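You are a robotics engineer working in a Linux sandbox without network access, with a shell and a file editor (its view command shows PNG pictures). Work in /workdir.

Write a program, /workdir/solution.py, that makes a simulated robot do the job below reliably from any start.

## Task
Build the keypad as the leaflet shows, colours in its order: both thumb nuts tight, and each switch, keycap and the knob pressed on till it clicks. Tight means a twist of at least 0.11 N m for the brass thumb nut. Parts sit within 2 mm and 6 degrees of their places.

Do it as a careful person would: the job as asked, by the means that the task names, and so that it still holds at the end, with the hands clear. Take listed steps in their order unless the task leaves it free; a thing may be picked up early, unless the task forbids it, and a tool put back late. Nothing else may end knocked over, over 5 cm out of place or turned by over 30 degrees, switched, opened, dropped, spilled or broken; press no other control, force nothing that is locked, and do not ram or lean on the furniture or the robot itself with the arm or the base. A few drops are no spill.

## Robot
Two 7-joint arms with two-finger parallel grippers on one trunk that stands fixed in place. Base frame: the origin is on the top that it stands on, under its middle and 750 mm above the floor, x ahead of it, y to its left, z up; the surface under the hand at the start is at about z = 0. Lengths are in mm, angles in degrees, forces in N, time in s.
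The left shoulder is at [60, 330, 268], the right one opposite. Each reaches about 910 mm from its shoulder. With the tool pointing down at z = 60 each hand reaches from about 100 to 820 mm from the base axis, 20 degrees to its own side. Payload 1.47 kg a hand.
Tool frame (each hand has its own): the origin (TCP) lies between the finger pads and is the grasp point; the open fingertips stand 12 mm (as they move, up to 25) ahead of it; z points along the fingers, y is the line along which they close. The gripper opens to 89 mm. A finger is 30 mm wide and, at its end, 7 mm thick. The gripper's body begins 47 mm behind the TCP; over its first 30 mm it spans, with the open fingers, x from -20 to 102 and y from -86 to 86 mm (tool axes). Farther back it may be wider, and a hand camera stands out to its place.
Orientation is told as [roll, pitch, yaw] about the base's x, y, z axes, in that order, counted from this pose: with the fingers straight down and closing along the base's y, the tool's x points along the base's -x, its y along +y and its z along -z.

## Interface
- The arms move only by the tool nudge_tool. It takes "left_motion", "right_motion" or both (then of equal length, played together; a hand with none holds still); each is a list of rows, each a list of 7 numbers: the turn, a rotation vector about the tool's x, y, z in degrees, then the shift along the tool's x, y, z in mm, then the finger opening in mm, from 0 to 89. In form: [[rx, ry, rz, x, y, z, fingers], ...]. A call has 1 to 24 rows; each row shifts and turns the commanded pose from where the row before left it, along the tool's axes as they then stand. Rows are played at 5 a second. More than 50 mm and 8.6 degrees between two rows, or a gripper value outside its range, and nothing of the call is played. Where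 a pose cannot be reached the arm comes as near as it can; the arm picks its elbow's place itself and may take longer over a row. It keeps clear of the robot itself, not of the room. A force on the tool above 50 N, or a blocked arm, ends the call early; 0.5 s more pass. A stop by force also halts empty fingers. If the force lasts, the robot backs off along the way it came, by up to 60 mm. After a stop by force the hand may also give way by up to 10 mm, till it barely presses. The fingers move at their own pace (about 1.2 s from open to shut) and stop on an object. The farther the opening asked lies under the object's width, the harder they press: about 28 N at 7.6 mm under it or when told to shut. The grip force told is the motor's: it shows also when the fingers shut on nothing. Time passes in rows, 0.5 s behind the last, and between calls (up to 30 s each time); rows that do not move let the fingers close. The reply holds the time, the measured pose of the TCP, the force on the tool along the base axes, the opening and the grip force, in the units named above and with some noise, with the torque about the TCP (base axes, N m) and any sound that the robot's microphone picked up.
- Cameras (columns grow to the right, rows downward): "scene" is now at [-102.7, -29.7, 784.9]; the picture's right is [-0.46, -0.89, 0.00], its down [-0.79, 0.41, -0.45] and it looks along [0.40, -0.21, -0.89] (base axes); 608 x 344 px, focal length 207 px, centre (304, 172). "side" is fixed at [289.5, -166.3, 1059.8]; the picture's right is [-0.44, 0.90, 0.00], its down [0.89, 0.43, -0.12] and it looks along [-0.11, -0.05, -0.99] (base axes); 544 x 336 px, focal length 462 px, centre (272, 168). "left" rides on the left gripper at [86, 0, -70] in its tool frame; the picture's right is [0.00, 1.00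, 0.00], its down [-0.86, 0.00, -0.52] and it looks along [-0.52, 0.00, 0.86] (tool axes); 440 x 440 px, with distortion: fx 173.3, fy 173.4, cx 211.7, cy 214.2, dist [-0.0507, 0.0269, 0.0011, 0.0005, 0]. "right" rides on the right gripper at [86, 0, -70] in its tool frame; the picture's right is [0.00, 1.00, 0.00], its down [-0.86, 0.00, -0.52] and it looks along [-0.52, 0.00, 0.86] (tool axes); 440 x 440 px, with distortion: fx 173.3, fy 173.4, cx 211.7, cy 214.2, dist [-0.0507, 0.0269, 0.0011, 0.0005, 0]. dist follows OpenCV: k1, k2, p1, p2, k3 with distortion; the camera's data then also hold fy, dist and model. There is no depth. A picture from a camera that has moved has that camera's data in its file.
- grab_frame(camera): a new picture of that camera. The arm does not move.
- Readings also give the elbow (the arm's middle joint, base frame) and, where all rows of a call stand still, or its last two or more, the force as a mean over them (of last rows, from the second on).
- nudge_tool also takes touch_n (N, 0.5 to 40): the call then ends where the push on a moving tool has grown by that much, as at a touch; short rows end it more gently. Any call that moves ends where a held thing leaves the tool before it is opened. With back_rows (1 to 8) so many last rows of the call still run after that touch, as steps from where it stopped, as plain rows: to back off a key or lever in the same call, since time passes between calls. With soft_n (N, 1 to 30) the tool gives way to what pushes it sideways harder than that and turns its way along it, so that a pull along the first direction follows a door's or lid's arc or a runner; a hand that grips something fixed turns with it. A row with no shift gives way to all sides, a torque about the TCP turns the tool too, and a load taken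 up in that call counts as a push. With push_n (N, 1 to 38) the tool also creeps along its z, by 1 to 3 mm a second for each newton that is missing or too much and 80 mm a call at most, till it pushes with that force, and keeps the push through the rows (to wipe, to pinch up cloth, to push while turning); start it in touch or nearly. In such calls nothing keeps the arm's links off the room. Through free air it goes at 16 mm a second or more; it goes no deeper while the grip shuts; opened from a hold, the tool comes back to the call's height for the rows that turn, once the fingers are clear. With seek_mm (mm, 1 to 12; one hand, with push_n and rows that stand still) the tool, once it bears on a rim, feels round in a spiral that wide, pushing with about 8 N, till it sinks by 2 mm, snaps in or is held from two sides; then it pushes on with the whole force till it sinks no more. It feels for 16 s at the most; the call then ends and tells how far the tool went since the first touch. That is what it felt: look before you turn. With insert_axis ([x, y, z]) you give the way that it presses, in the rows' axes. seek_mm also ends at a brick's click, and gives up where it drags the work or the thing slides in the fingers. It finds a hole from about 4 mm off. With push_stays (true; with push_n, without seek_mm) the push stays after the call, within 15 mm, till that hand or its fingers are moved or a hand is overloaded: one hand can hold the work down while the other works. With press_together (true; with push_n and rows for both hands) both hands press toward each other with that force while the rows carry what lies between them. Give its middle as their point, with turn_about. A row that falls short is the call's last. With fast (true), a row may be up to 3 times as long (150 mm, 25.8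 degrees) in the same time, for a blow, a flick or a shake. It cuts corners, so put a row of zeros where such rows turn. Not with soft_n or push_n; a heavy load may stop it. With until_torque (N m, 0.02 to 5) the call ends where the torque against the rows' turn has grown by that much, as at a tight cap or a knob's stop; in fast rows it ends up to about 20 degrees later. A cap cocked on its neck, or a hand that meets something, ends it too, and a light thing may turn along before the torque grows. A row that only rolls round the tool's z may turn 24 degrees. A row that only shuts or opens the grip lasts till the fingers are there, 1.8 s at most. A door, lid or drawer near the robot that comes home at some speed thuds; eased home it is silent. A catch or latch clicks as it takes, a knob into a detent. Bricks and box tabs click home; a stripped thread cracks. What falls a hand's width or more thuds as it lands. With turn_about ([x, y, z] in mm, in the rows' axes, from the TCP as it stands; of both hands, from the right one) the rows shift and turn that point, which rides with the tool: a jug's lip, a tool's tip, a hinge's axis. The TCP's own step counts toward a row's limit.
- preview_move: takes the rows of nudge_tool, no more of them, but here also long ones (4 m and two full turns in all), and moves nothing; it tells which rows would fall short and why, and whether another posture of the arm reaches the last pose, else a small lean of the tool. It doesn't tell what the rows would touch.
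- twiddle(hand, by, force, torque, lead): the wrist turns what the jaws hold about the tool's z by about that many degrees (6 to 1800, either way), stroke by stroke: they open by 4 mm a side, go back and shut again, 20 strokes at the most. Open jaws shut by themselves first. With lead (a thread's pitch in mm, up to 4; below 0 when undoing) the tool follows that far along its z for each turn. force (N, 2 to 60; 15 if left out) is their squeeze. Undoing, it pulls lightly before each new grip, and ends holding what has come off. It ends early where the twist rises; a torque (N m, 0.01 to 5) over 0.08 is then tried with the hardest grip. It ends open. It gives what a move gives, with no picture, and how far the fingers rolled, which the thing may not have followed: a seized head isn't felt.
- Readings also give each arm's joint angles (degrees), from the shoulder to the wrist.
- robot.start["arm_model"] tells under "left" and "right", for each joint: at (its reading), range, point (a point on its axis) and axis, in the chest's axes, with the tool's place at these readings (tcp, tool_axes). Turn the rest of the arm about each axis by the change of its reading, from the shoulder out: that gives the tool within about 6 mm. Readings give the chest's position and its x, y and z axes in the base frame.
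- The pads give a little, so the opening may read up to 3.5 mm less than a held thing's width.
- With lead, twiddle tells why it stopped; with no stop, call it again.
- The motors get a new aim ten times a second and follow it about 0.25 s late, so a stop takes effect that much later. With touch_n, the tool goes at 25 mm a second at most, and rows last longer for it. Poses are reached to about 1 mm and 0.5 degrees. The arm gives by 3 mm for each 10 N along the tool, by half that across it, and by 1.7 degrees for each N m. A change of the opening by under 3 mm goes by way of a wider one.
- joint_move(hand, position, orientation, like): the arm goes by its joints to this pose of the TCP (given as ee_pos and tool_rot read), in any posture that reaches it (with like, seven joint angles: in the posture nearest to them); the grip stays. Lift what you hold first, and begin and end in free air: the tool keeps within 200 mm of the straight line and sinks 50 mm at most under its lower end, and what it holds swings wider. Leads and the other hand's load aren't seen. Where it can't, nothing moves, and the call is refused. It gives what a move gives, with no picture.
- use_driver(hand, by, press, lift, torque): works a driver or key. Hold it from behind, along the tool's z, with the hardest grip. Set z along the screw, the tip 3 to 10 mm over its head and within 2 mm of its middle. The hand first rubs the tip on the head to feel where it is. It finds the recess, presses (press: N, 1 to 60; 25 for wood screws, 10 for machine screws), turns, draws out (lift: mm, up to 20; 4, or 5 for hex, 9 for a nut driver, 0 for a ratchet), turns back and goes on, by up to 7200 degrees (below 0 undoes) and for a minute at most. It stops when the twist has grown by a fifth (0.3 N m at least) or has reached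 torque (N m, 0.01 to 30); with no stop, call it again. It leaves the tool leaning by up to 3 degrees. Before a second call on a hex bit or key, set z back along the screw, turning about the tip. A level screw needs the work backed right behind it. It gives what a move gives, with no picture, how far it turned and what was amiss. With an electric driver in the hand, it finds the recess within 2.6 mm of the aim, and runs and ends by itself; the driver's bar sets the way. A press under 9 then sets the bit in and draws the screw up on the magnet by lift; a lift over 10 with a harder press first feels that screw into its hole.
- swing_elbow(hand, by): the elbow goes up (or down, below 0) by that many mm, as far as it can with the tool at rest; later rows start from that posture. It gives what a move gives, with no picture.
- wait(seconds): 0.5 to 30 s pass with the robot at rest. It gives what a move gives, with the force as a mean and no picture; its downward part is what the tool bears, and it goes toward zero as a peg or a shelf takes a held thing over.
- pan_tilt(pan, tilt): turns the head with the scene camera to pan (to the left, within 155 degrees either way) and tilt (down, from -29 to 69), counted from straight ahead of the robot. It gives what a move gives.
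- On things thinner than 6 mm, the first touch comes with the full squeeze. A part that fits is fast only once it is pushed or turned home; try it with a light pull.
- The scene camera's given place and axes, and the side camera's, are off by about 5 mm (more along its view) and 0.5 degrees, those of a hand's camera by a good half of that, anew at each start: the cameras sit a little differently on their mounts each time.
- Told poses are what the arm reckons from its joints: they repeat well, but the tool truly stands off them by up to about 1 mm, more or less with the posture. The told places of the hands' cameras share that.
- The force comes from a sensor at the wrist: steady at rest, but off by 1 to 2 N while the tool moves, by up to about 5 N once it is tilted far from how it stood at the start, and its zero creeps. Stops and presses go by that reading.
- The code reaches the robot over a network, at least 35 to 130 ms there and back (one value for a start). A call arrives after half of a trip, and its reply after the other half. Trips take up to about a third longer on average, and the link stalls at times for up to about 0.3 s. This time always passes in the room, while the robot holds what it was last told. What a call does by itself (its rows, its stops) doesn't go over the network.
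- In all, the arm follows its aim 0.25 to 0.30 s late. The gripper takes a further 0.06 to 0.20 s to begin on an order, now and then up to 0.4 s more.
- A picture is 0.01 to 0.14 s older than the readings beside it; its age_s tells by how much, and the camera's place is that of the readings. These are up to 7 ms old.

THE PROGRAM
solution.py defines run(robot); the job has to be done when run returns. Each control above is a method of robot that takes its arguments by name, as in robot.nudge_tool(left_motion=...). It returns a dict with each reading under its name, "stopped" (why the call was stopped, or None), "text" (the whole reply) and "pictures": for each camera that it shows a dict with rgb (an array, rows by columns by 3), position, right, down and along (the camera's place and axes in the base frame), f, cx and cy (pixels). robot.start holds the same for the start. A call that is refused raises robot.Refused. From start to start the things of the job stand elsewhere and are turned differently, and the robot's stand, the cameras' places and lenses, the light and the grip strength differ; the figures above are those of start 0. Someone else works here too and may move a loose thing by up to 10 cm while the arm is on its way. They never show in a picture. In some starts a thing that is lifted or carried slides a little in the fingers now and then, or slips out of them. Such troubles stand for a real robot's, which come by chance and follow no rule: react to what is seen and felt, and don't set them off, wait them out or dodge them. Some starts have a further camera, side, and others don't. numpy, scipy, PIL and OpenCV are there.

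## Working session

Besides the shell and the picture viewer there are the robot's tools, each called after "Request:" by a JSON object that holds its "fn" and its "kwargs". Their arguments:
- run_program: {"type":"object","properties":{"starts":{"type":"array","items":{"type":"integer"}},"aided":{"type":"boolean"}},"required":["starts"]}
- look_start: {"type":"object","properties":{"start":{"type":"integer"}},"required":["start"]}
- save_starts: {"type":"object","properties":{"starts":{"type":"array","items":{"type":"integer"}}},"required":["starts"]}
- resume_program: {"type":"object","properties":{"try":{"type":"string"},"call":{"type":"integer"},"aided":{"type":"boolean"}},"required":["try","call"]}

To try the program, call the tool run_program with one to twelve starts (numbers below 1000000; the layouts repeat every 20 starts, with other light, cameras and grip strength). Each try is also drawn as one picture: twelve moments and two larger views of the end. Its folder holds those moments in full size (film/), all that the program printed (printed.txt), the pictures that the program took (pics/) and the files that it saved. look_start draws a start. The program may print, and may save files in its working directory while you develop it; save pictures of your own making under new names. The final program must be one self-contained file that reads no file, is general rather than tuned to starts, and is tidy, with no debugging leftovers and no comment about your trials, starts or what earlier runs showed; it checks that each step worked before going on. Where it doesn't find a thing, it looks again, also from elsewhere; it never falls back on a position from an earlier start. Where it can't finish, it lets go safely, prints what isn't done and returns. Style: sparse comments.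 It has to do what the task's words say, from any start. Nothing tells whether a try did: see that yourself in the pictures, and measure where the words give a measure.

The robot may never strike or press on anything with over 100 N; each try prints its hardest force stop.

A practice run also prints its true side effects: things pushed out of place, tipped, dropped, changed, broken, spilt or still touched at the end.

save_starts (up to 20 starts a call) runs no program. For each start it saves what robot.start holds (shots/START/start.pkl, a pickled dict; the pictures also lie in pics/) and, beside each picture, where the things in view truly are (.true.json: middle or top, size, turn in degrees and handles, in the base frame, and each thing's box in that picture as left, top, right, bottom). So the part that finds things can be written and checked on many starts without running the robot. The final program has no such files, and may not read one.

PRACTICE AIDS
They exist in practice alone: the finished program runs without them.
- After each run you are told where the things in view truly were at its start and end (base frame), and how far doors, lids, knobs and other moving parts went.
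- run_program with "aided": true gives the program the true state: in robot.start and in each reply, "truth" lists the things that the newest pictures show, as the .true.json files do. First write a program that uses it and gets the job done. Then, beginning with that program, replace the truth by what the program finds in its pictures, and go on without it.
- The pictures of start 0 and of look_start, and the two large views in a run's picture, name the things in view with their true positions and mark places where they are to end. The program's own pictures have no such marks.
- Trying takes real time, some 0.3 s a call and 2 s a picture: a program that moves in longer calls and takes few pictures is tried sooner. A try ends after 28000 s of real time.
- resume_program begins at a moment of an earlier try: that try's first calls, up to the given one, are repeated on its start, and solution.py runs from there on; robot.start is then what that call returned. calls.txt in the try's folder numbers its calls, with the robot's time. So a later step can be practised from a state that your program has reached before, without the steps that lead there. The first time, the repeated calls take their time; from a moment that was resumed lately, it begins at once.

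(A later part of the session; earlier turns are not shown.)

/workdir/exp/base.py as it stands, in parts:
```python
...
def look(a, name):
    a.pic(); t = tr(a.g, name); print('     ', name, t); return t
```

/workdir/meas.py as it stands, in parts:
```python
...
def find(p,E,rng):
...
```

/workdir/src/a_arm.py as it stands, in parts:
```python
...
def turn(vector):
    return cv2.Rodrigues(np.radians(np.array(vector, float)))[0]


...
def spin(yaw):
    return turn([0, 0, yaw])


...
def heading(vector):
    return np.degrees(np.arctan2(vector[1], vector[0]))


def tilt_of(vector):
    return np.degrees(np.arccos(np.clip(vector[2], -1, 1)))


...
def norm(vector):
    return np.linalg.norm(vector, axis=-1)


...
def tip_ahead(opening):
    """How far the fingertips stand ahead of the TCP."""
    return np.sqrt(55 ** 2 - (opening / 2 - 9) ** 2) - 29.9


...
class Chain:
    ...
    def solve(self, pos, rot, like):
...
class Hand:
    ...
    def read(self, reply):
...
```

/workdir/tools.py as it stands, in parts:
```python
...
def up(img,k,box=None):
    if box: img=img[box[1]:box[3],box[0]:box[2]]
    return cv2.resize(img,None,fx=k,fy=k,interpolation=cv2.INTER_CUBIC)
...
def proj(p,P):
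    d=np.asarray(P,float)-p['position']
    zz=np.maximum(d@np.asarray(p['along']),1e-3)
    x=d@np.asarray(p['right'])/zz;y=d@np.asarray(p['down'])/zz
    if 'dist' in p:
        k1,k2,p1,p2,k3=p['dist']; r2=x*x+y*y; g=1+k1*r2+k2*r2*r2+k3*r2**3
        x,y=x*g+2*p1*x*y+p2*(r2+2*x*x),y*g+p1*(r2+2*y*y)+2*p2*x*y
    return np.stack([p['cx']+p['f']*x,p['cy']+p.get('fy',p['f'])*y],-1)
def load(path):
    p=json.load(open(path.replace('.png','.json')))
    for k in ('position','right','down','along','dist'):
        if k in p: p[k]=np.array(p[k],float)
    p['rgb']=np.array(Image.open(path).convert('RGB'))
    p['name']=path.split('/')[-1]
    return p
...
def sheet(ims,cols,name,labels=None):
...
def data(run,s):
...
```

View /workdir/tmp/a.png

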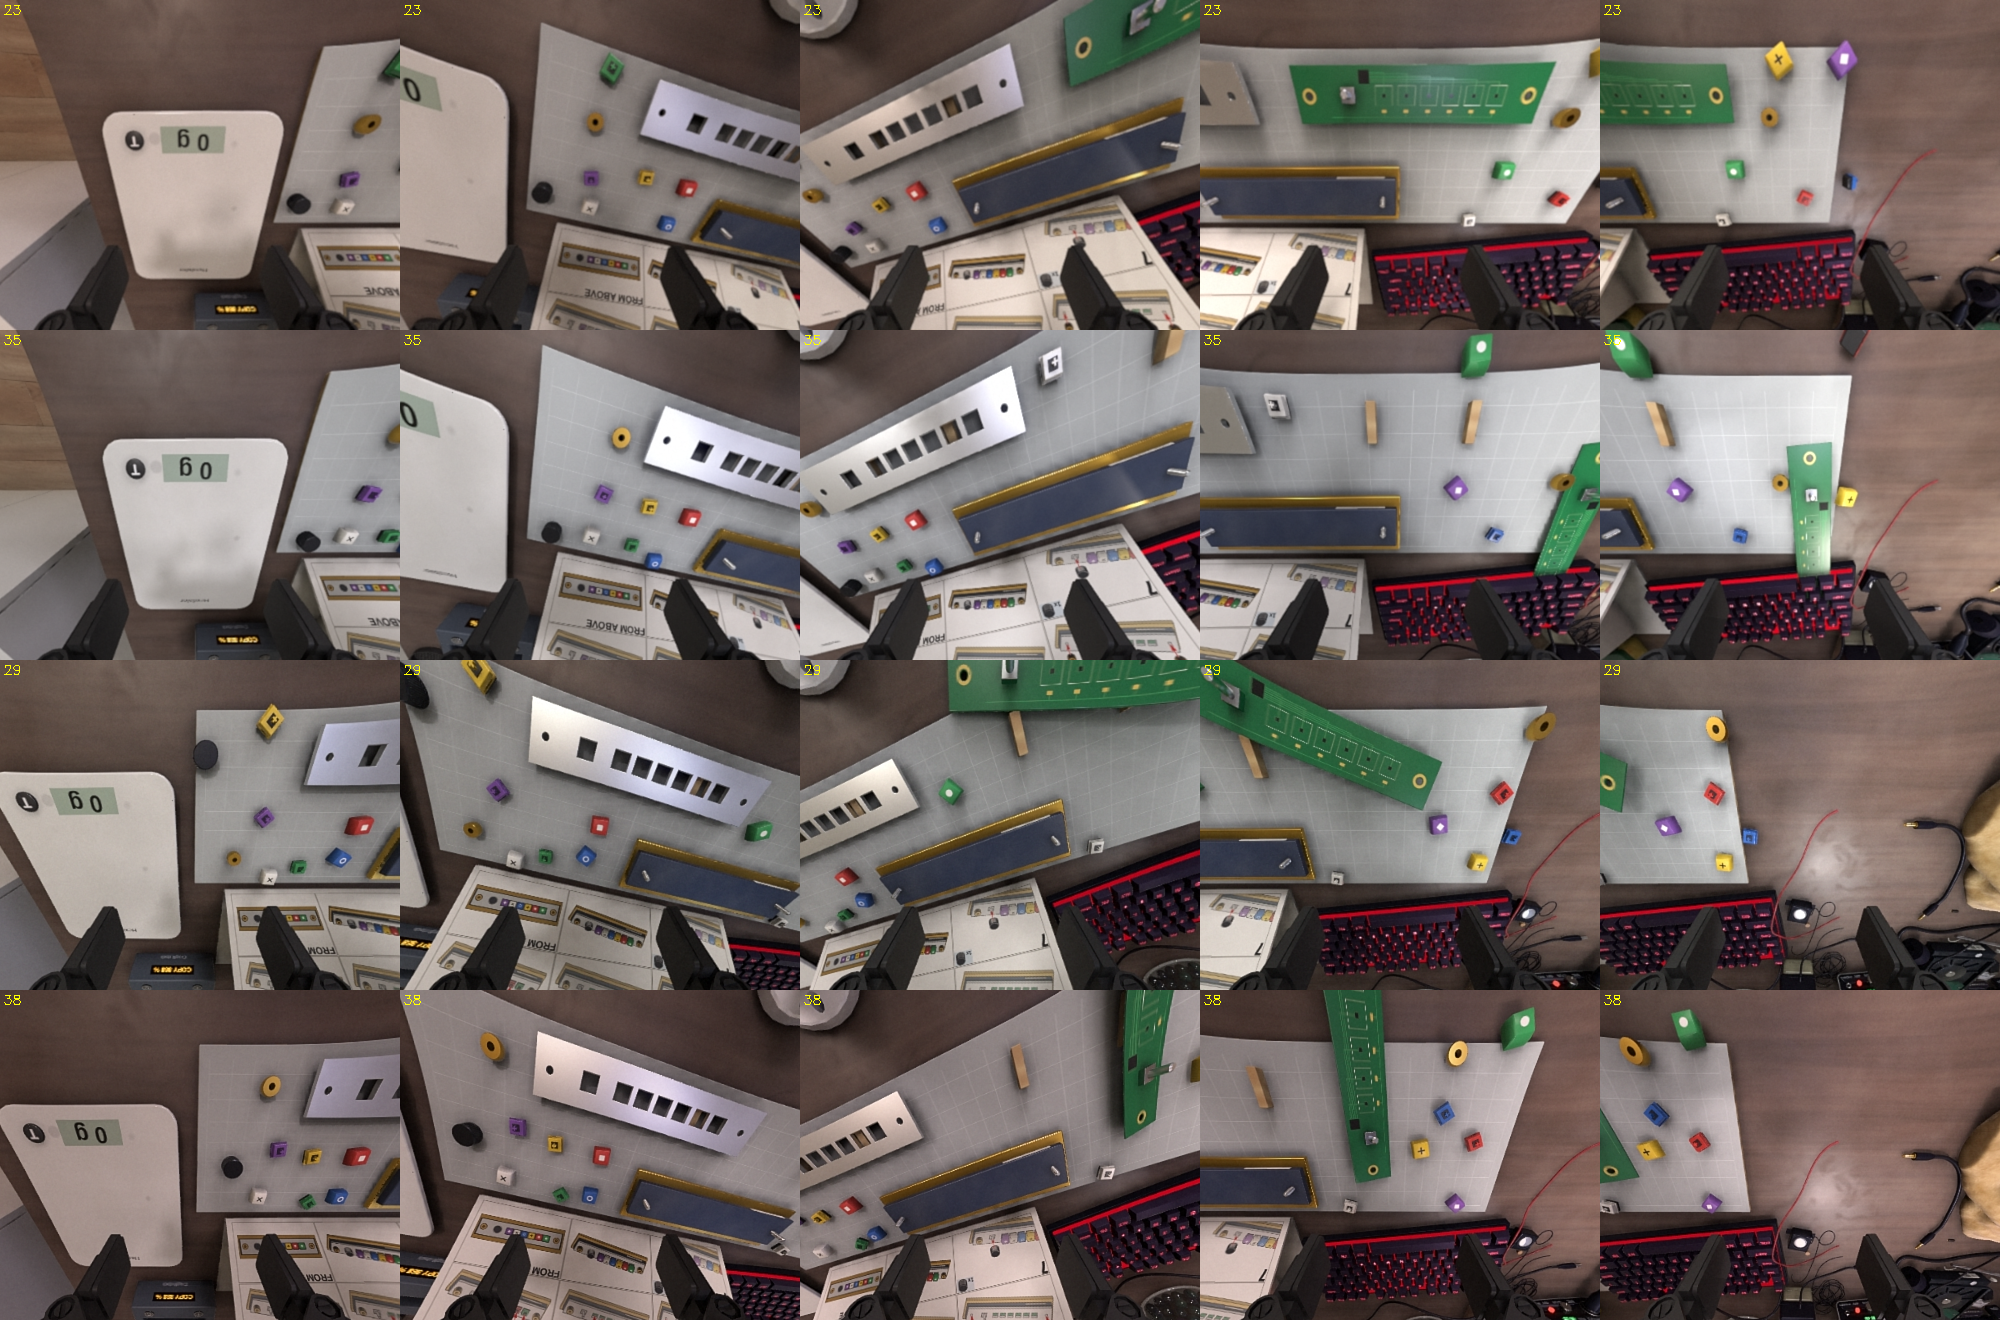

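```bash
cd /workdir && cat > t1.py <<'E'
from tools import *
ims=[];lab=[]
for s in (22,23,24,25,26,27,29,35,38):
    L=data(19,s)
    for l in L:
        if '|' not in l['tag'] or 'board' in l['tag']: continue
        n,v=l['tag'].split('|')
        ts=[t for t in l['truth'] if t['name']==n.rstrip('2')]
        if not ts: continue
        t=min(ts,key=lambda t:np.linalg.norm(np.array(t['centre'][:2])-(l['pos']+40*l['rot'][:,0])[:2]))
        if t['tilt']<3 and (v=='C' or s not in (23,24,27,38)): continue
        u,w=proj(l['pic'],t['centre']).round().astype(int)
        im=cv2.getRectSubPix(l['pic']['rgb'],(40,40),(float(u),float(w)))
        ims.append(up(im,3)); lab.append('%d%s %d'%(s,v,t['tilt']))
print(len(ims)); sheet(ims,14,'a',lab)
E
python3 t1.py
```

```text
68
```

View /workdir/tmp/a.png

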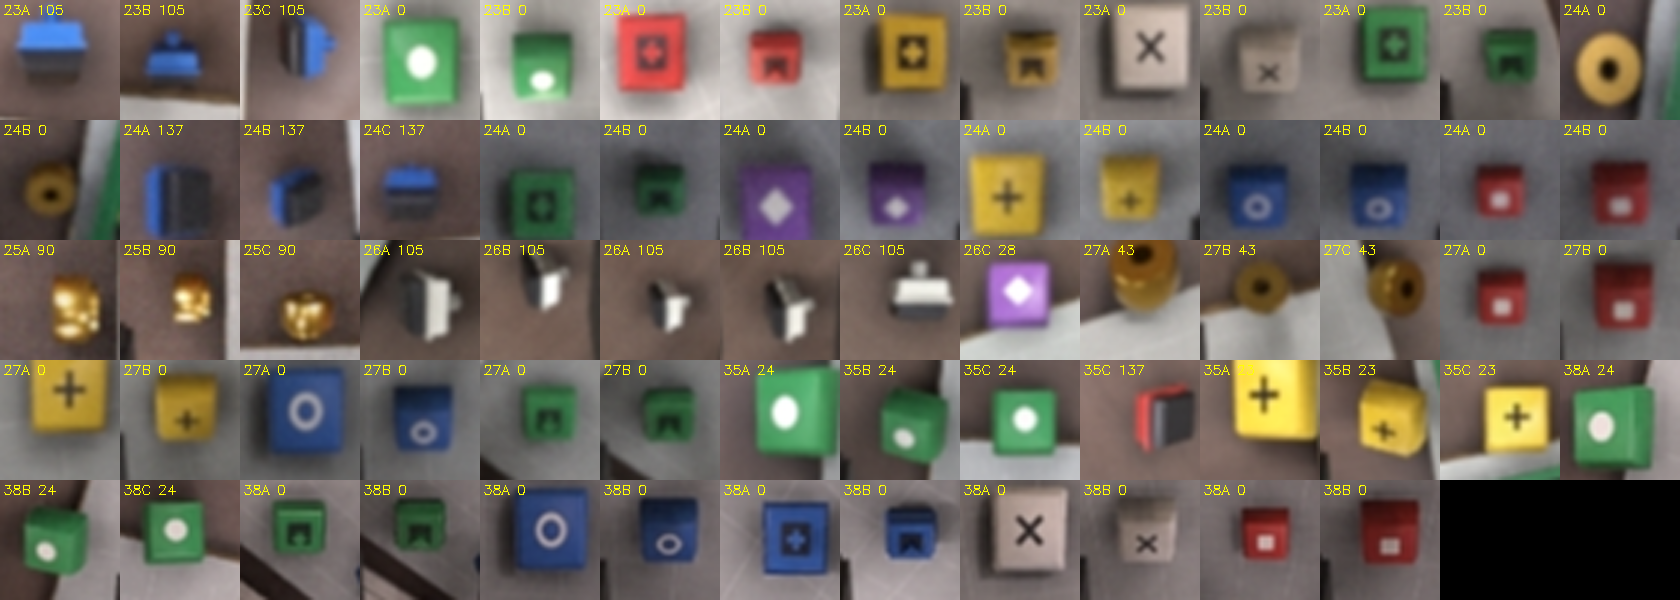

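```bash
cd /workdir && cat > t1.py <<'E'
from tools import *
ims=[];lab=[]
L=data(19,22)
for l in L[5:9]: ims.append(up(l['pic']['rgb'],1.5,(0,0,440,350)))
L=data(19,27)
for l in L[9:11]: ims.append(up(l['pic']['rgb'],1.5,(0,0,440,350)))
sheet(ims,3,'a')
E
python3 t1.py
```

```text
(no output)
```

View /workdir/tmp/a.png

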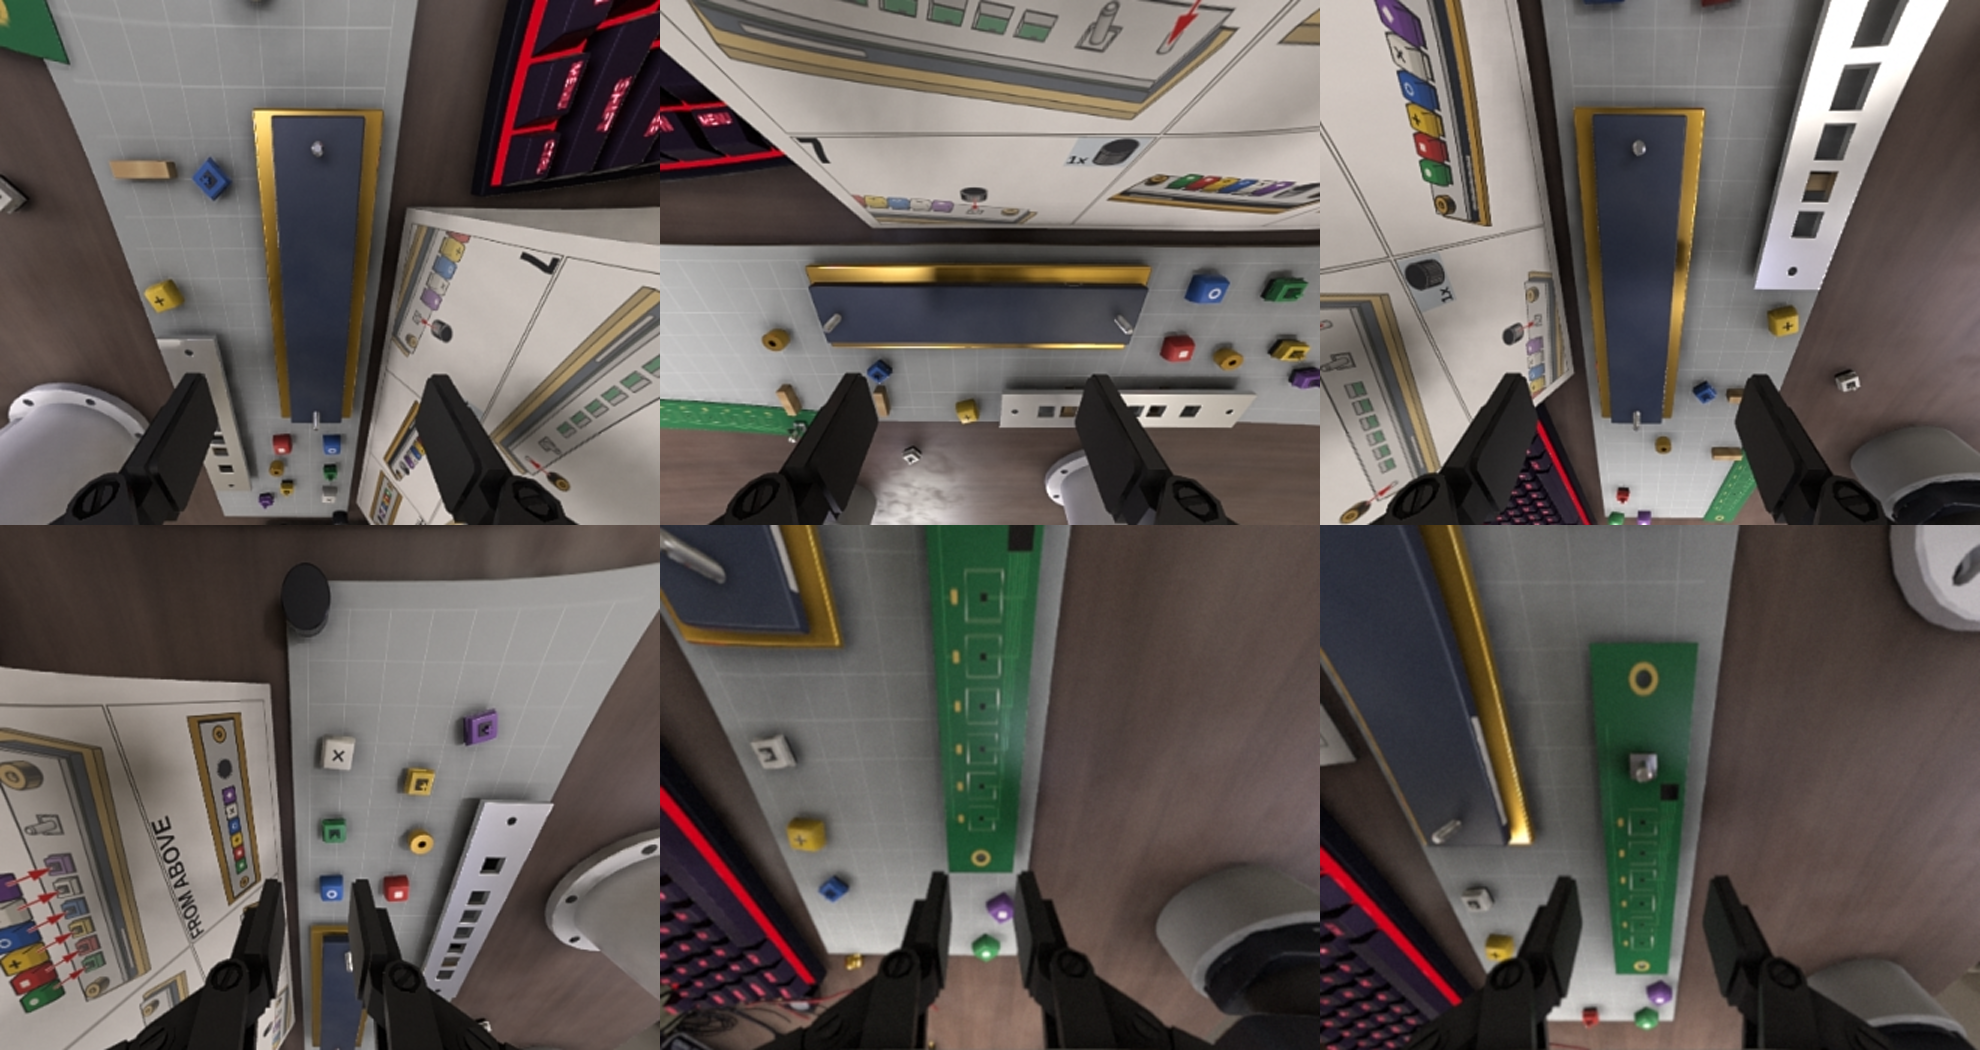

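```bash
cd /workdir
cat > src/b_view.py <<'E'


# ---------------------------------------------------------------- the camera

class View:
    """One picture of the hand camera. All views share the correction of its mount."""
    MOUNT = np.array([86., 0., -70.])
    AXES = np.array([[0, 1, 0], [-.8572, 0, -.515], [-.515, 0, .8572]]).T

    def __init__(self, picture, pos, rot, opening, correction):
        self.rgb = picture['rgb'].astype(np.float32)
        self.focal = np.array([picture['f'], picture.get('fy', picture['f'])])
        self.centre = np.array([picture['cx'], picture['cy']])
        self.dist = np.array(picture.get('dist', np.zeros(5)), float)
        self.pos, self.rot, self.correction = pos, rot, correction
        self.free = np.full(self.rgb.shape[:2], 255, np.uint8)
        tip, half = tip_ahead(opening), opening / 2
        finger = [[x, half + y, tip - z] for x in (-17, 17) for y, z in ((-.5, -1), (9, -1), (-.5, 35), (17, 30))]
        link = [[x, half + y, tip - z] for x in (-17, 17) for y, z in ((-5, 33), (20, 30), (45, 60), (45, 75), (-25, 75))]
        for outline, side in product((finger, link), (-1, 1)):
            self.hide(pos + (np.array(outline) * [1, side, 1]) @ rot.T)
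        self.free[int(self.project(pos + rot @ [20, 0, -50])[1]):] = 0

    def hide(self, points):
        cv2.fillConvexPoly(self.free, cv2.convexHull(np.int32(self.project(points).round())), 0)

    @property
    def eye(self):
        return self.pos + self.rot @ (self.MOUNT + self.correction[:3])

    @property
    def axes(self):
        return self.rot @ self.AXES @ turn(self.correction[3:])

    def project(self, points):
        local = (points - self.eye) @ self.axes
        x, y = np.moveaxis(np.clip(local[..., :2] / np.maximum(local[..., 2:], 1), -2.5, 2.5), -1, 0)
        k1, k2, p1, p2, k3 = self.dist
        r2 = x * x + y * y
        gain = 1 + r2 * (k1 + r2 * (k2 + r2 * k3))
        return self.centre + self.focal * np.stack([x * gain + 2 * p1 * x * y + p2 * (r2 + 2 * x * x),
                                                    y * gain + 2 * p2 * x * y + p1 * (r2 + 2 * y * y)], -1)

    def sample(self, pixels, image=None):
        image = self.rgb if image is None else image
        grid = np.float32(pixels).reshape(len(pixels), -1, 2)
        return cv2.remap(image, grid, None, cv2.INTER_LINEAR).reshape(pixels.shape[:-1] + image.shape[2:])

    def sees(self, pixels):
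        return self.sample(pixels, self.free) == 255

    def sharpness(self, points):
        """Pixels per mm, discounted for a slanting look."""
        rays = points - self.eye
        return self.focal[0] * rays[..., 2] ** 2 / norm(rays) ** 3


def grid(origin, across, along, size, step=1.):
    """Points of a plane patch: rows run across, columns along."""
    rows, columns = (np.arange(0, length, step) for length in size)
    return origin + rows[:, None, None] * across + columns[:, None] * along


def mosaic(views, points):
    """Colours at the points, each from the views that see it best."""
    total, weights = np.zeros(points.shape, np.float32), np.full(points.shape[:-1], 1e-20, np.float32)
    for view in views:
        pixels = view.project(points)
        weight = view.sees(pixels) * view.sharpness(points) ** 12
        total += weight[..., None] * view.sample(pixels)
        weights += weight
    return total / weights[..., None]


def blueness(rgb):
    return (rgb[..., 2] - rgb[..., 0]) / (rgb.sum(-1) + 60)


def greenness(rgb):
    return (rgb[..., 1] - np.maximum(rgb[..., 0], rgb[..., 2])) / (rgb.sum(-1) + 60)


def paleness(rgb):
    return np.log(rgb.min(-1) + 30) / 6


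def locate(image, points, boxes, yaws):
    """Best place of a pattern of weighted boxes (x, y, length, width, weight): score, position, yaw."""
    step, best = norm(points[0, 1] - points[0, 0]), (-np.inf,)
    reach = max(np.hypot(abs(x) + length / 2, abs(y) + width / 2) for x, y, length, width, _ in boxes) // step * step + step
    span = np.arange(-reach, reach + step / 2, step)
    for yaw in yaws:
        local = np.stack(np.meshgrid(span, span, indexing='ij'), -1) @ spin(yaw)[:2, :2]
        kernel = np.zeros(local.shape[:2], np.float32)
        for x, y, length, width, weight in boxes:
            cover = np.clip((np.array([length, width]) / 2 - abs(local - [x, y])) / step + .5, 0, 1).prod(-1)
            kernel += weight * cover / cover.sum()
        score = cv2.filter2D(image, -1, kernel, borderType=cv2.BORDER_REPLICATE)
        peak = np.unravel_index(score.argmax(), score.shape)
        if score[peak] > best[0]:
            best = score[peak], points[peak], yaw
    return best


# ---------------------------------------------------------------- the long parts, by their edges

def box_edges(x, y, length, width, z, spacing=8., inward=False):
    """Points on a rectangle, each with the normal that leads out of the material."""
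    rows = []
    for axis, side in product((0, 1), (-1, 1)):
        half = np.array([length, width]) / 2
        for along in np.linspace(-1, 1, max(2, int(2 * half[1 - axis] / spacing))) * (half[1 - axis] - 3.5):
            normal = side * np.eye(3)[axis]
            rows.append(np.r_[[x, y, z] + half[axis] * normal + along * np.eye(3)[1 - axis], -normal if inward else normal])
    return np.array(rows)


def ring_edges(x, radius, z, inward=False):
    normals = np.array([spin(angle)[:, 0] for angle in range(0, 360, 30)])
    return np.hstack([[x, 0, z] + radius * normals, -normals if inward else normals])


class Body:
    """Something rigid with a pose. The long parts have x along the row of keys, toward the knob."""

    def __init__(self, pos, rot, edges=None, tint=None):
        self.pos, self.rot, self.edges, self.tint = np.array(pos, float), rot, edges, tint
        self.match = 0.

    def at(self, *local):
        return self.pos + self.rot @ local

    @property
    def yaw(self):
        return heading(self.rot[:, 0])

    @property
    def tilt(self):
        return tilt_of(self.rot[:, 2])

    def moved(self, change):
        return self.pos + change[:3], turn(change[3:]) @ self.rot

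    def trace(self, view, reach):
        """Look for the edges that face away from the camera: their model points, pixels and normals."""
        points, normals = self.pos + self.edges[:, :3] @ self.rot.T, self.edges[:, 3:] @ self.rot.T
        pixels = view.project(points)
        along = view.project(points + .2 * np.cross(self.rot[:, 2], normals)) - pixels
        along /= norm(along)[:, None] + 1e-9
        across = along[:, ::-1] * [1, -1]
        across *= np.sign(np.sum((view.project(points + .2 * normals) - pixels) * across, 1))[:, None]
        offsets = np.arange(-reach - 1, reach + 1.01, .25)
        patch = pixels[:, None, None] + offsets[:, None, None] * across[:, None, None] + np.c_[[-1, 0, 1]] * along[:, None, None]
        colours = view.sample(patch).mean(2)
        if self.tint and reach > 2:
            slope = 400 * (self.tint(colours[:, :-6]) - self.tint(colours[:, 6:]))
        else:
            slope = norm(colours[:, :-6] - colours[:, 6:])
        peak = slope[:, 1:-1].argmax(1) + 1
        before, top, after = (slope[np.arange(len(peak)), peak + i] for i in (-1, 0, 1))
        offset = offsets[peak + 3] + .125 * (before - after) / np.minimum(before - 2 * top + after, -1e-6)
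        rays = points - view.eye
        shown = view.sees(patch).all((1, 2)) & (view.sharpness(points) > .2) & (np.sum(rays * normals, 1) > -.04 * norm(rays))
        found = shown & (top >= np.maximum(before, after)) & (top > 10)
        return self.edges[found, :3], (pixels + offset[:, None] * across)[found], across[found], shown.sum()


LEVEL, FREE, FIXED = np.array([1, 1, 0, 0, 0, 1.]), np.ones(6), np.zeros(6)


def fit_edges(bodies, views, reaches, slack=LEVEL, mount_slack=FIXED):
    """Move the bodies, and the camera's mount if it has slack, till their edges lie on those in the pictures."""
    correction = views[0].correction
    for reach in reaches:
        traces = [(i, view, *body.trace(view, reach)) for i, body in enumerate(bodies) for view in views]
        first = correction.copy()
        scale = np.r_[np.tile(slack * [10, 10, 10, 8, 8, 8], len(bodies)), mount_slack * [4, 4, 4, .7, .7, .7]]
        loose = scale > 0

        def unpack(values):
            changes = np.zeros(len(scale))
            changes[loose] = values * scale[loose]
            correction[:] = first + changes[-6:]
            return [body.moved(change) for body, change in zip(bodies, changes.reshape(-1, 6))]

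        def misses(values):
            poses = unpack(values)
            return [np.sum((view.project(poses[i][0] + points @ poses[i][1].T) - pixels) * normals, 1)
                    for i, view, points, pixels, normals, _ in traces]

        values = least_squares(lambda values: np.concatenate(misses(values) + [.3 * values]), np.zeros(loose.sum()),
                               loss='cauchy', f_scale=reach / 4, max_nfev=8).x
        close = [np.sum(abs(miss) < .6) for miss in misses(values)]
        for i, (body, pose) in enumerate(zip(bodies, unpack(values))):
            own = slice(i * len(views), (i + 1) * len(views))
            body.pos, body.rot = pose
            body.match = sum(close[own]) / max(20, sum(trace[-1] for trace in traces[own]))


STUD, ENCODER, HOLES = 93., 58.9, -65.8 + 19.02 * np.arange(6)
LENGTH, WIDTH, BOARD_THICK, PLATE_THICK, MAT_Z, SLAB_Z = 210., 42., 1.6, 5., 6., 23.6
CASE_EDGES = box_edges(0, 0, 214, 44, 0)
BOARD_EDGES = np.vstack([box_edges(0, 0, LENGTH, WIDTH, 0), *(ring_edges(x, 5.85, 0, True) for x in (-STUD, STUD))])
PLATE_EDGES = np.vstack([box_edges(0, 0, LENGTH, WIDTH, 0), *(box_edges(x, 0, 14, 14, 0, 4, True) for x in (*HOLES, ENCODER))])


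def table(z, step):
    return grid(np.array([40., -800., z]), *np.eye(3)[:2], (340, 1120), step)


def find_case(views):
    points = table(SLAB_Z, 3.)
    score, pos, yaw = locate(blueness(mosaic(views, points)), points, [(0, 0, 206, 36, 1), (0, 25, 206, 6, -.5), (0, -25, 206, 6, -.5)],
                             range(-130, -49, 2))
    return Body(pos, spin(yaw), CASE_EDGES, blueness), score


def find_mat(views, yaw):
    points = table(MAT_Z, 2.)
    sides = [(0, y, 640, 6, w) for y, w in ((-82, 1), (82, 1), (-88, -1), (88, -1))]
    ends = [(x, 0, 6, 160, w) for x, w in ((-327, 1), (327, 1), (-333, -1), (333, -1))]
    score, pos, yaw = locate(paleness(mosaic(views, points)), points, sides + ends, yaw + np.arange(-6, 7))
    return Body(pos, spin(yaw), box_edges(0, 0, 660, 170, 0, 20), paleness), score


def find_plate(views):
    pattern = [(x, y, 11, width, weight) for x in (*HOLES, ENCODER) for y, width, weight in ((0, 11, -2), (13, 10, 1), (-13, 10, 1))]
    pattern += [(x + 9.5, 0, 3, 11, 2) for x in HOLES] + [(x, 0, 11, 11, -12 / 7) for x in (*HOLES, ENCODER)]
    finds = []
    for z in (21, 11):
        points = table(z, 2.)
        finds.append(locate(paleness(mosaic(views, points)), points, pattern, range(-180, 180, 3)))
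    score, pos, yaw = max(finds, key=lambda find: find[0])
    return Body(pos, spin(yaw), PLATE_EDGES), score


def find_board(views):
    points = table(12, 3.)
    score, pos, yaw = locate(np.clip(greenness(mosaic(views, points)), 0, .08), points, [(0, 0, LENGTH, WIDTH, 1), (0, 0, 240, 72, -.5)],
                             range(-180, 0, 3))
    return Body(pos, spin(yaw), BOARD_EDGES, greenness), score
E
cat > vt.py <<'E'
from tools import *
import time
def lib(*names):
    S={}; exec(''.join(open(f'/workdir/src/{n}.py').read() for n in names),S); return {k:v for k,v in S.items() if not k.startswith('__')}
SETS=(22,23,24,25,26,27,29,30,35,38)
def views(S,s,corr=None):
    L=data(19,s); corr=np.zeros(6) if corr is None else corr
    for l in L: l['v']=S['View'](l['pic'],l['pos'],l['rot'],l['w'],corr)
    return L,corr
def tru(L,name):
    for l in L:
        for t in l['truth']:
            if t['name']==name: return t
E
cat > t1.py <<'E'
from vt import *
S=lib('a_arm','b_view'); globals().update(S)
cal={}
for s in SETS:
    L,corr=views(S,s); V=[l['v'] for l in L]; t=time.time()
    case,sc=find_case(V[:5]); c0=case.pos.copy()
    fit_edges([case],V[:8],(8,5,3,2,1.5),mount_slack=FREE)
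    mat,sm=find_mat(V[:5],case.yaw); fit_edges([mat],V[:5],(4,2))
    plate,sp=find_plate(V[:5]); p0=plate.pos.copy(); fit_edges([plate],V[:8],(4,3,2),FREE); c1=corr.copy()
    fit_edges([case,plate],V[:9],(2,1.5,1.5),mount_slack=FREE)
    board,sb=find_board(V[:5]); b0=board.pos.copy(); fit_edges([board],V[:5],(12,8,5,3,2),FREE)
    tb=tru(L,'circuit board')
    print(s,'%.0fs'%(time.time()-t),'case',case.pos,'%.2f m%.2f s%.2f'%(case.yaw,case.match,sc),'mat',mat.pos,'%.2f %.2f %.2f'%(mat.yaw,mat.match,sm),'plate',plate.pos,'%.2f %.1f m%.2f s%.2f'%(plate.yaw,plate.tilt,plate.match,sp))
    print('    corr',corr,corr-c1,'board',board.pos,'%.1f %.1f m%.2f s%.3f'%(board.yaw,board.tilt,board.match,sb),tb['centre'],tb['yaw'],tb['tilt'])
    cal[s]=corr
pickle.dump(cal,open('tmp/cal19.pkl','wb'))
sheet([V[i].rgb*(.5+V[i].free[...,None]/510) for i in (2,8,10,12)],4,'a')
E
python3 t1.py
```

```text
22 5s case [ 292.65 -184.73   23.6 ] -89.97 m0.85 s0.24 mat [ 250.8  -184.95    6.  ] -89.92 0.77 0.31 plate [ 198.78 -309.96   21.72] -89.92 0.9 m0.97 s3.97
    corr [-0.99  0.74  2.35  0.13 -0.05 -0.41] [ 0.02  0.27 -0.36  0.08 -0.14  0.03] board [167.15  46.67   9.69] -96.3 1.1 m0.85 s0.042 [168.0, 47.0, 16.0] -96.0 0
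23 5s case [ 293.59 -184.81   23.6 ] -90.18 m0.78 s0.24 mat [ 251.37 -185.78    6.  ] -89.89 0.55 0.33 plate [ 198.93 -309.88   22.42] -90.04 0.3 m0.93 s3.73
    corr [-2.11 -0.44  0.12  0.12 -0.31  0.22] [ 0.42  0.96 -0.29 -0.04 -0.35  0.22] board [198.85 -59.54  18.83] -89.8 0.5 m0.58 s0.050 [199.0, -60.0, 26.0] -90.0 0
24 4s case [ 293.08 -285.12   23.6 ] -90.04 m0.79 s0.25 mat [ 250.69 -284.94    6.  ] -90.04 0.40 0.32 plate [ 198.66 -410.09   23.4 ] -89.92 0.2 m0.97 s4.32
    corr [ 2.82  1.15 -3.14  0.24 -0.06  0.01] [-0.2   0.72 -0.4   0.07 -0.25 -0.12] board [190.75 -37.14  15.03] -93.7 4.5 m0.74 s0.045 [191.0, -36.0, 22.0] 86.0 4
25 5s case [ 293.12 -285.13   23.6 ] -90.07 m0.93 s0.26 mat [ 251.09 -285.03    6.  ] -90.02 0.79 0.39 plate [ 198.99 -410.05   22.33] -90.00 0.7 m1.00 s4.79
    corr [ 3.32 -1.03 -7.18 -0.07  0.05 -0.35] [ 0.18  0.48  0.   -0.05 -0.18  0.03] board [ 186.03 -149.03   19.31] -76.4 0.4 m0.80 s0.037 [186.0, -149.0, 26.0] 104.0 0
26 4s case [ 293.1  -384.59   23.6 ] -89.98 m0.79 s0.25 mat [ 251.34 -384.98    6.  ] -89.90 0.82 0.31 plate [ 199.15 -509.63   21.61] -89.93 0.5 m0.93 s4.44
    corr [-1.24 -0.83  2.73 -0.46 -0.33  0.05] [-1.27  0.31 -0.25  0.45 -0.09 -0.04] board [ 185.51 -232.11   17.93] -91.0 1.4 m0.86 s0.047 [186.0, -232.0, 26.0] -91.0 0
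27 4s case [ 293.29 -285.08   23.6 ] -90.15 m0.89 s0.25 mat [ 251.02 -285.31    6.  ] -90.04 0.62 0.39 plate [ 198.87 -409.93   22.62] -89.96 0.2 m1.00 s4.95
    corr [-2.47 -2.02  0.01 -0.37  0.05  0.14] [ 0.6   0.25 -0.11 -0.13 -0.09 -0.02] board [ 199.11 -159.86   19.69] -90.1 5.6 m0.83 s0.042 [199.0, -160.0, 26.0] -90.0 0
29 4s case [ 293.2  -285.04   23.6 ] -90.11 m0.95 s0.26 mat [ 251.14 -284.59    6.  ] -90.00 0.82 0.36 plate [ 198.97 -409.93   22.09] -90.01 0.7 m0.95 s4.96
    corr [-2.08  0.73  1.28  0.    0.18  0.18] [-0.11  0.31 -0.13  0.05 -0.12 -0.04] board [ 184.39 -141.94   18.95] -110.8 19.4 m0.86 s0.051 [182.0, -142.0, 26.0] -111.0 16
30 4s case [ 292.78 -285.25   23.6 ] -90.14 m0.88 s0.27 mat [ 250.84 -284.86    6.  ] -90.01 0.81 0.38 plate [ 198.62 -410.31   22.23] -89.99 0.5 m0.96 s4.84
    corr [ 2.7   0.35 -4.44  0.11 -0.2  -0.21] [ 0.9   0.71  0.12 -0.2  -0.24 -0.07] board [165.3   -2.06   9.2 ] -108.9 8.3 m0.88 s0.047 [165.0, -2.0, 16.0] -109.0 6
35 4s case [ 292.55 -185.42   23.6 ] -90.19 m0.85 s0.24 mat [ 250.14 -185.02    6.  ] -90.06 0.78 0.37 plate [ 198.26 -309.96   23.25] -90.04 0.3 m0.99 s4.01
    corr [-2.95 -2.12  3.86 -0.09 -0.13  0.19] [ 0.54  0.7  -0.09 -0.18 -0.24 -0.  ] board [276.07 118.07  13.65] -175.3 3.8 m0.49 s0.034 [317.0, 122.0, 23.0] -175.0 4
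38 4s case [ 293.08 -285.02   23.6 ] -90.00 m0.93 s0.27 mat [ 250.99 -284.99    6.  ] -89.97 0.83 0.40 plate [ 198.88 -409.97   21.87] -89.97 0.9 m0.99 s4.97
    corr [ 0.89 -1.7  -2.98 -0.32  0.45  0.07] [-0.56  0.52 -0.06  0.18 -0.17  0.04] board [ 199.76 -106.71   15.39] -177.1 17.8 m0.49 s0.038 [182.0, -103.0, 24.0] 3.0 23
```

```bash
cd /workdir && cat > t1.py <<'E'
from vt import *
import sys
S=lib('a_arm','b_view'); globals().update(S)
cal=pickle.load(open('tmp/cal19.pkl','rb'))
D=[]
for s in SETS:
    L,corr=views(S,s,cal[s]); V=[l['v'] for l in L]; yp=tru(L,'switch plate')['centre'][1]
    case=Body([293,yp+125,23.6],spin(-90),CASE_EDGES,blueness); plate=Body([199,yp,22.3],spin(-90),PLATE_EDGES); mat=Body([251,yp+125,7],spin(-90),box_edges(0,0,660,170,0,20),paleness)
    B=[case,plate,mat]; fit_edges(B,V[:9],(2,1.5))
    tr=[]
    for i,b in enumerate(B):
        for v in V[:9]:
            P,px,n,_=b.trace(v,1.5)
            if not len(P): continue
            N=np.array([b.edges[(b.edges[:,:3]==p).all(1)][0,3:] for p in P])
            br=np.sign(v.sample((px-1.5*n)[None])[0].sum(1)-v.sample((px+1.5*n)[None])[0].sum(1))
            tr.append((i,v,P,N,px,n,br))
    D.append((corr,B,tr))
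names='slabz sL sW pL pW hole bias mL mW matz'.split()
def res(g,x,d):
    corr,B,tr=d; corr[:]=x[:6]; out=[]
    for i,v,P,N,px,n,br in tr:
        hole=(abs(P[:,0])<100)&(abs(P[:,1])<20)
        grow=(abs(N[:,0])*g[[1,3,7][i]]+abs(N[:,1])*g[[2,4,8][i]])/2
        if i==1: grow=np.where(hole,-g[5]/2,grow)
        Q=(P+N*grow[:,None])@spin(x[8+3*i]).T+[x[6+3*i],x[7+3*i],[23.6+g[0],21,6+g[9]][i]]
        out.append(((v.project(Q)-px)*n).sum(1)+g[6]*br)
    return np.concatenate(out)
X=np.array([np.r_[d[0],*[[b.pos[0],b.pos[1],b.yaw] for b in d[1]]] for d in D]); g=np.zeros(10)
for it in range(6):
    A=np.zeros((160,160)); b=np.zeros(160); rr=[]
    for j,d in enumerate(D):
        p=np.r_[g,X[j]]; r=res(g,X[j],d); J=np.array([(res(*np.split(p+.01*e,[10]),d)-r)/.01 for e in np.eye(25)]).T
        w=1/(1+(r/.35)**2); idx=np.r_[0:10,10+15*j:25+15*j]; A[np.ix_(idx,idx)]+=J.T@(J*w[:,None]); b[idx]-=J.T@(r*w); rr.append(r)
    st=np.linalg.solve(A+1e-3*np.eye(160),b); g+=st[:10]; X+=st[10:].reshape(10,15)
print(dict(zip(names,g.round(2).tolist())),np.median(abs(np.concatenate(rr)))); print(X)
pickle.dump({s:X[j,:6] for j,s in enumerate(SETS)},open('tmp/cal19.pkl','wb'))
E
python3 t1.py
```

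```text
{'slabz': -1.16, 'sL': 0.56, 'sW': -0.09, 'pL': -0.51, 'pW': -0.25, 'hole': 0.18, 'bias': 0.1, 'mL': -0.21, 'mW': 0.05, 'matz': -0.75} 0.16195514395842925
[[  -0.8     0.69    3.37    0.09   -0.02   -0.39  292.71 -184.71  -90.    198.74 -309.94  -89.92  250.46 -185.06  -89.89]
 [  -2.02   -0.4     1.97    0.04   -0.31    0.21  293.6  -184.99  -90.16  199.1  -309.84  -90.03  251.25 -185.46  -90.02]
 [   3.1     1.2    -0.7     0.15   -0.06    0.04  293.   -285.37  -90.    198.63 -410.02  -89.91  250.82 -284.9   -89.99]
 [   3.54   -0.94   -5.82   -0.11    0.03   -0.34  293.13 -285.14  -90.11  198.87 -410.08  -90.    250.96 -285.1   -90.  ]
 [  -1.23   -0.99    3.53   -0.43   -0.28    0.07  293.13 -384.64  -90.02  199.1  -509.7   -89.9   250.89 -384.94  -89.89]
 [  -2.35   -1.91    1.78   -0.41    0.02    0.14  293.29 -285.01  -90.15  198.88 -409.94  -89.97  251.12 -285.36  -90.04]
 [  -1.79    0.9     2.42   -0.06    0.14    0.16  293.22 -285.04  -90.14  198.84 -410.03  -90.02  250.92 -284.84  -90.03]
 [   2.84    0.24   -3.23    0.1    -0.16   -0.18  292.79 -285.17  -90.16  198.48 -410.35  -90.03  250.51 -284.93  -90.01]
 [  -2.54   -1.99    5.8    -0.21   -0.18    0.15  292.54 -185.61  -90.17  198.11 -310.08  -90.11  250.28 -184.93  -90.1 ]
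 [   1.13   -1.6    -1.99   -0.36    0.43    0.07  293.1  -285.1   -90.02  198.76 -410.03  -89.94  250.81 -285.14  -89.98]]
```

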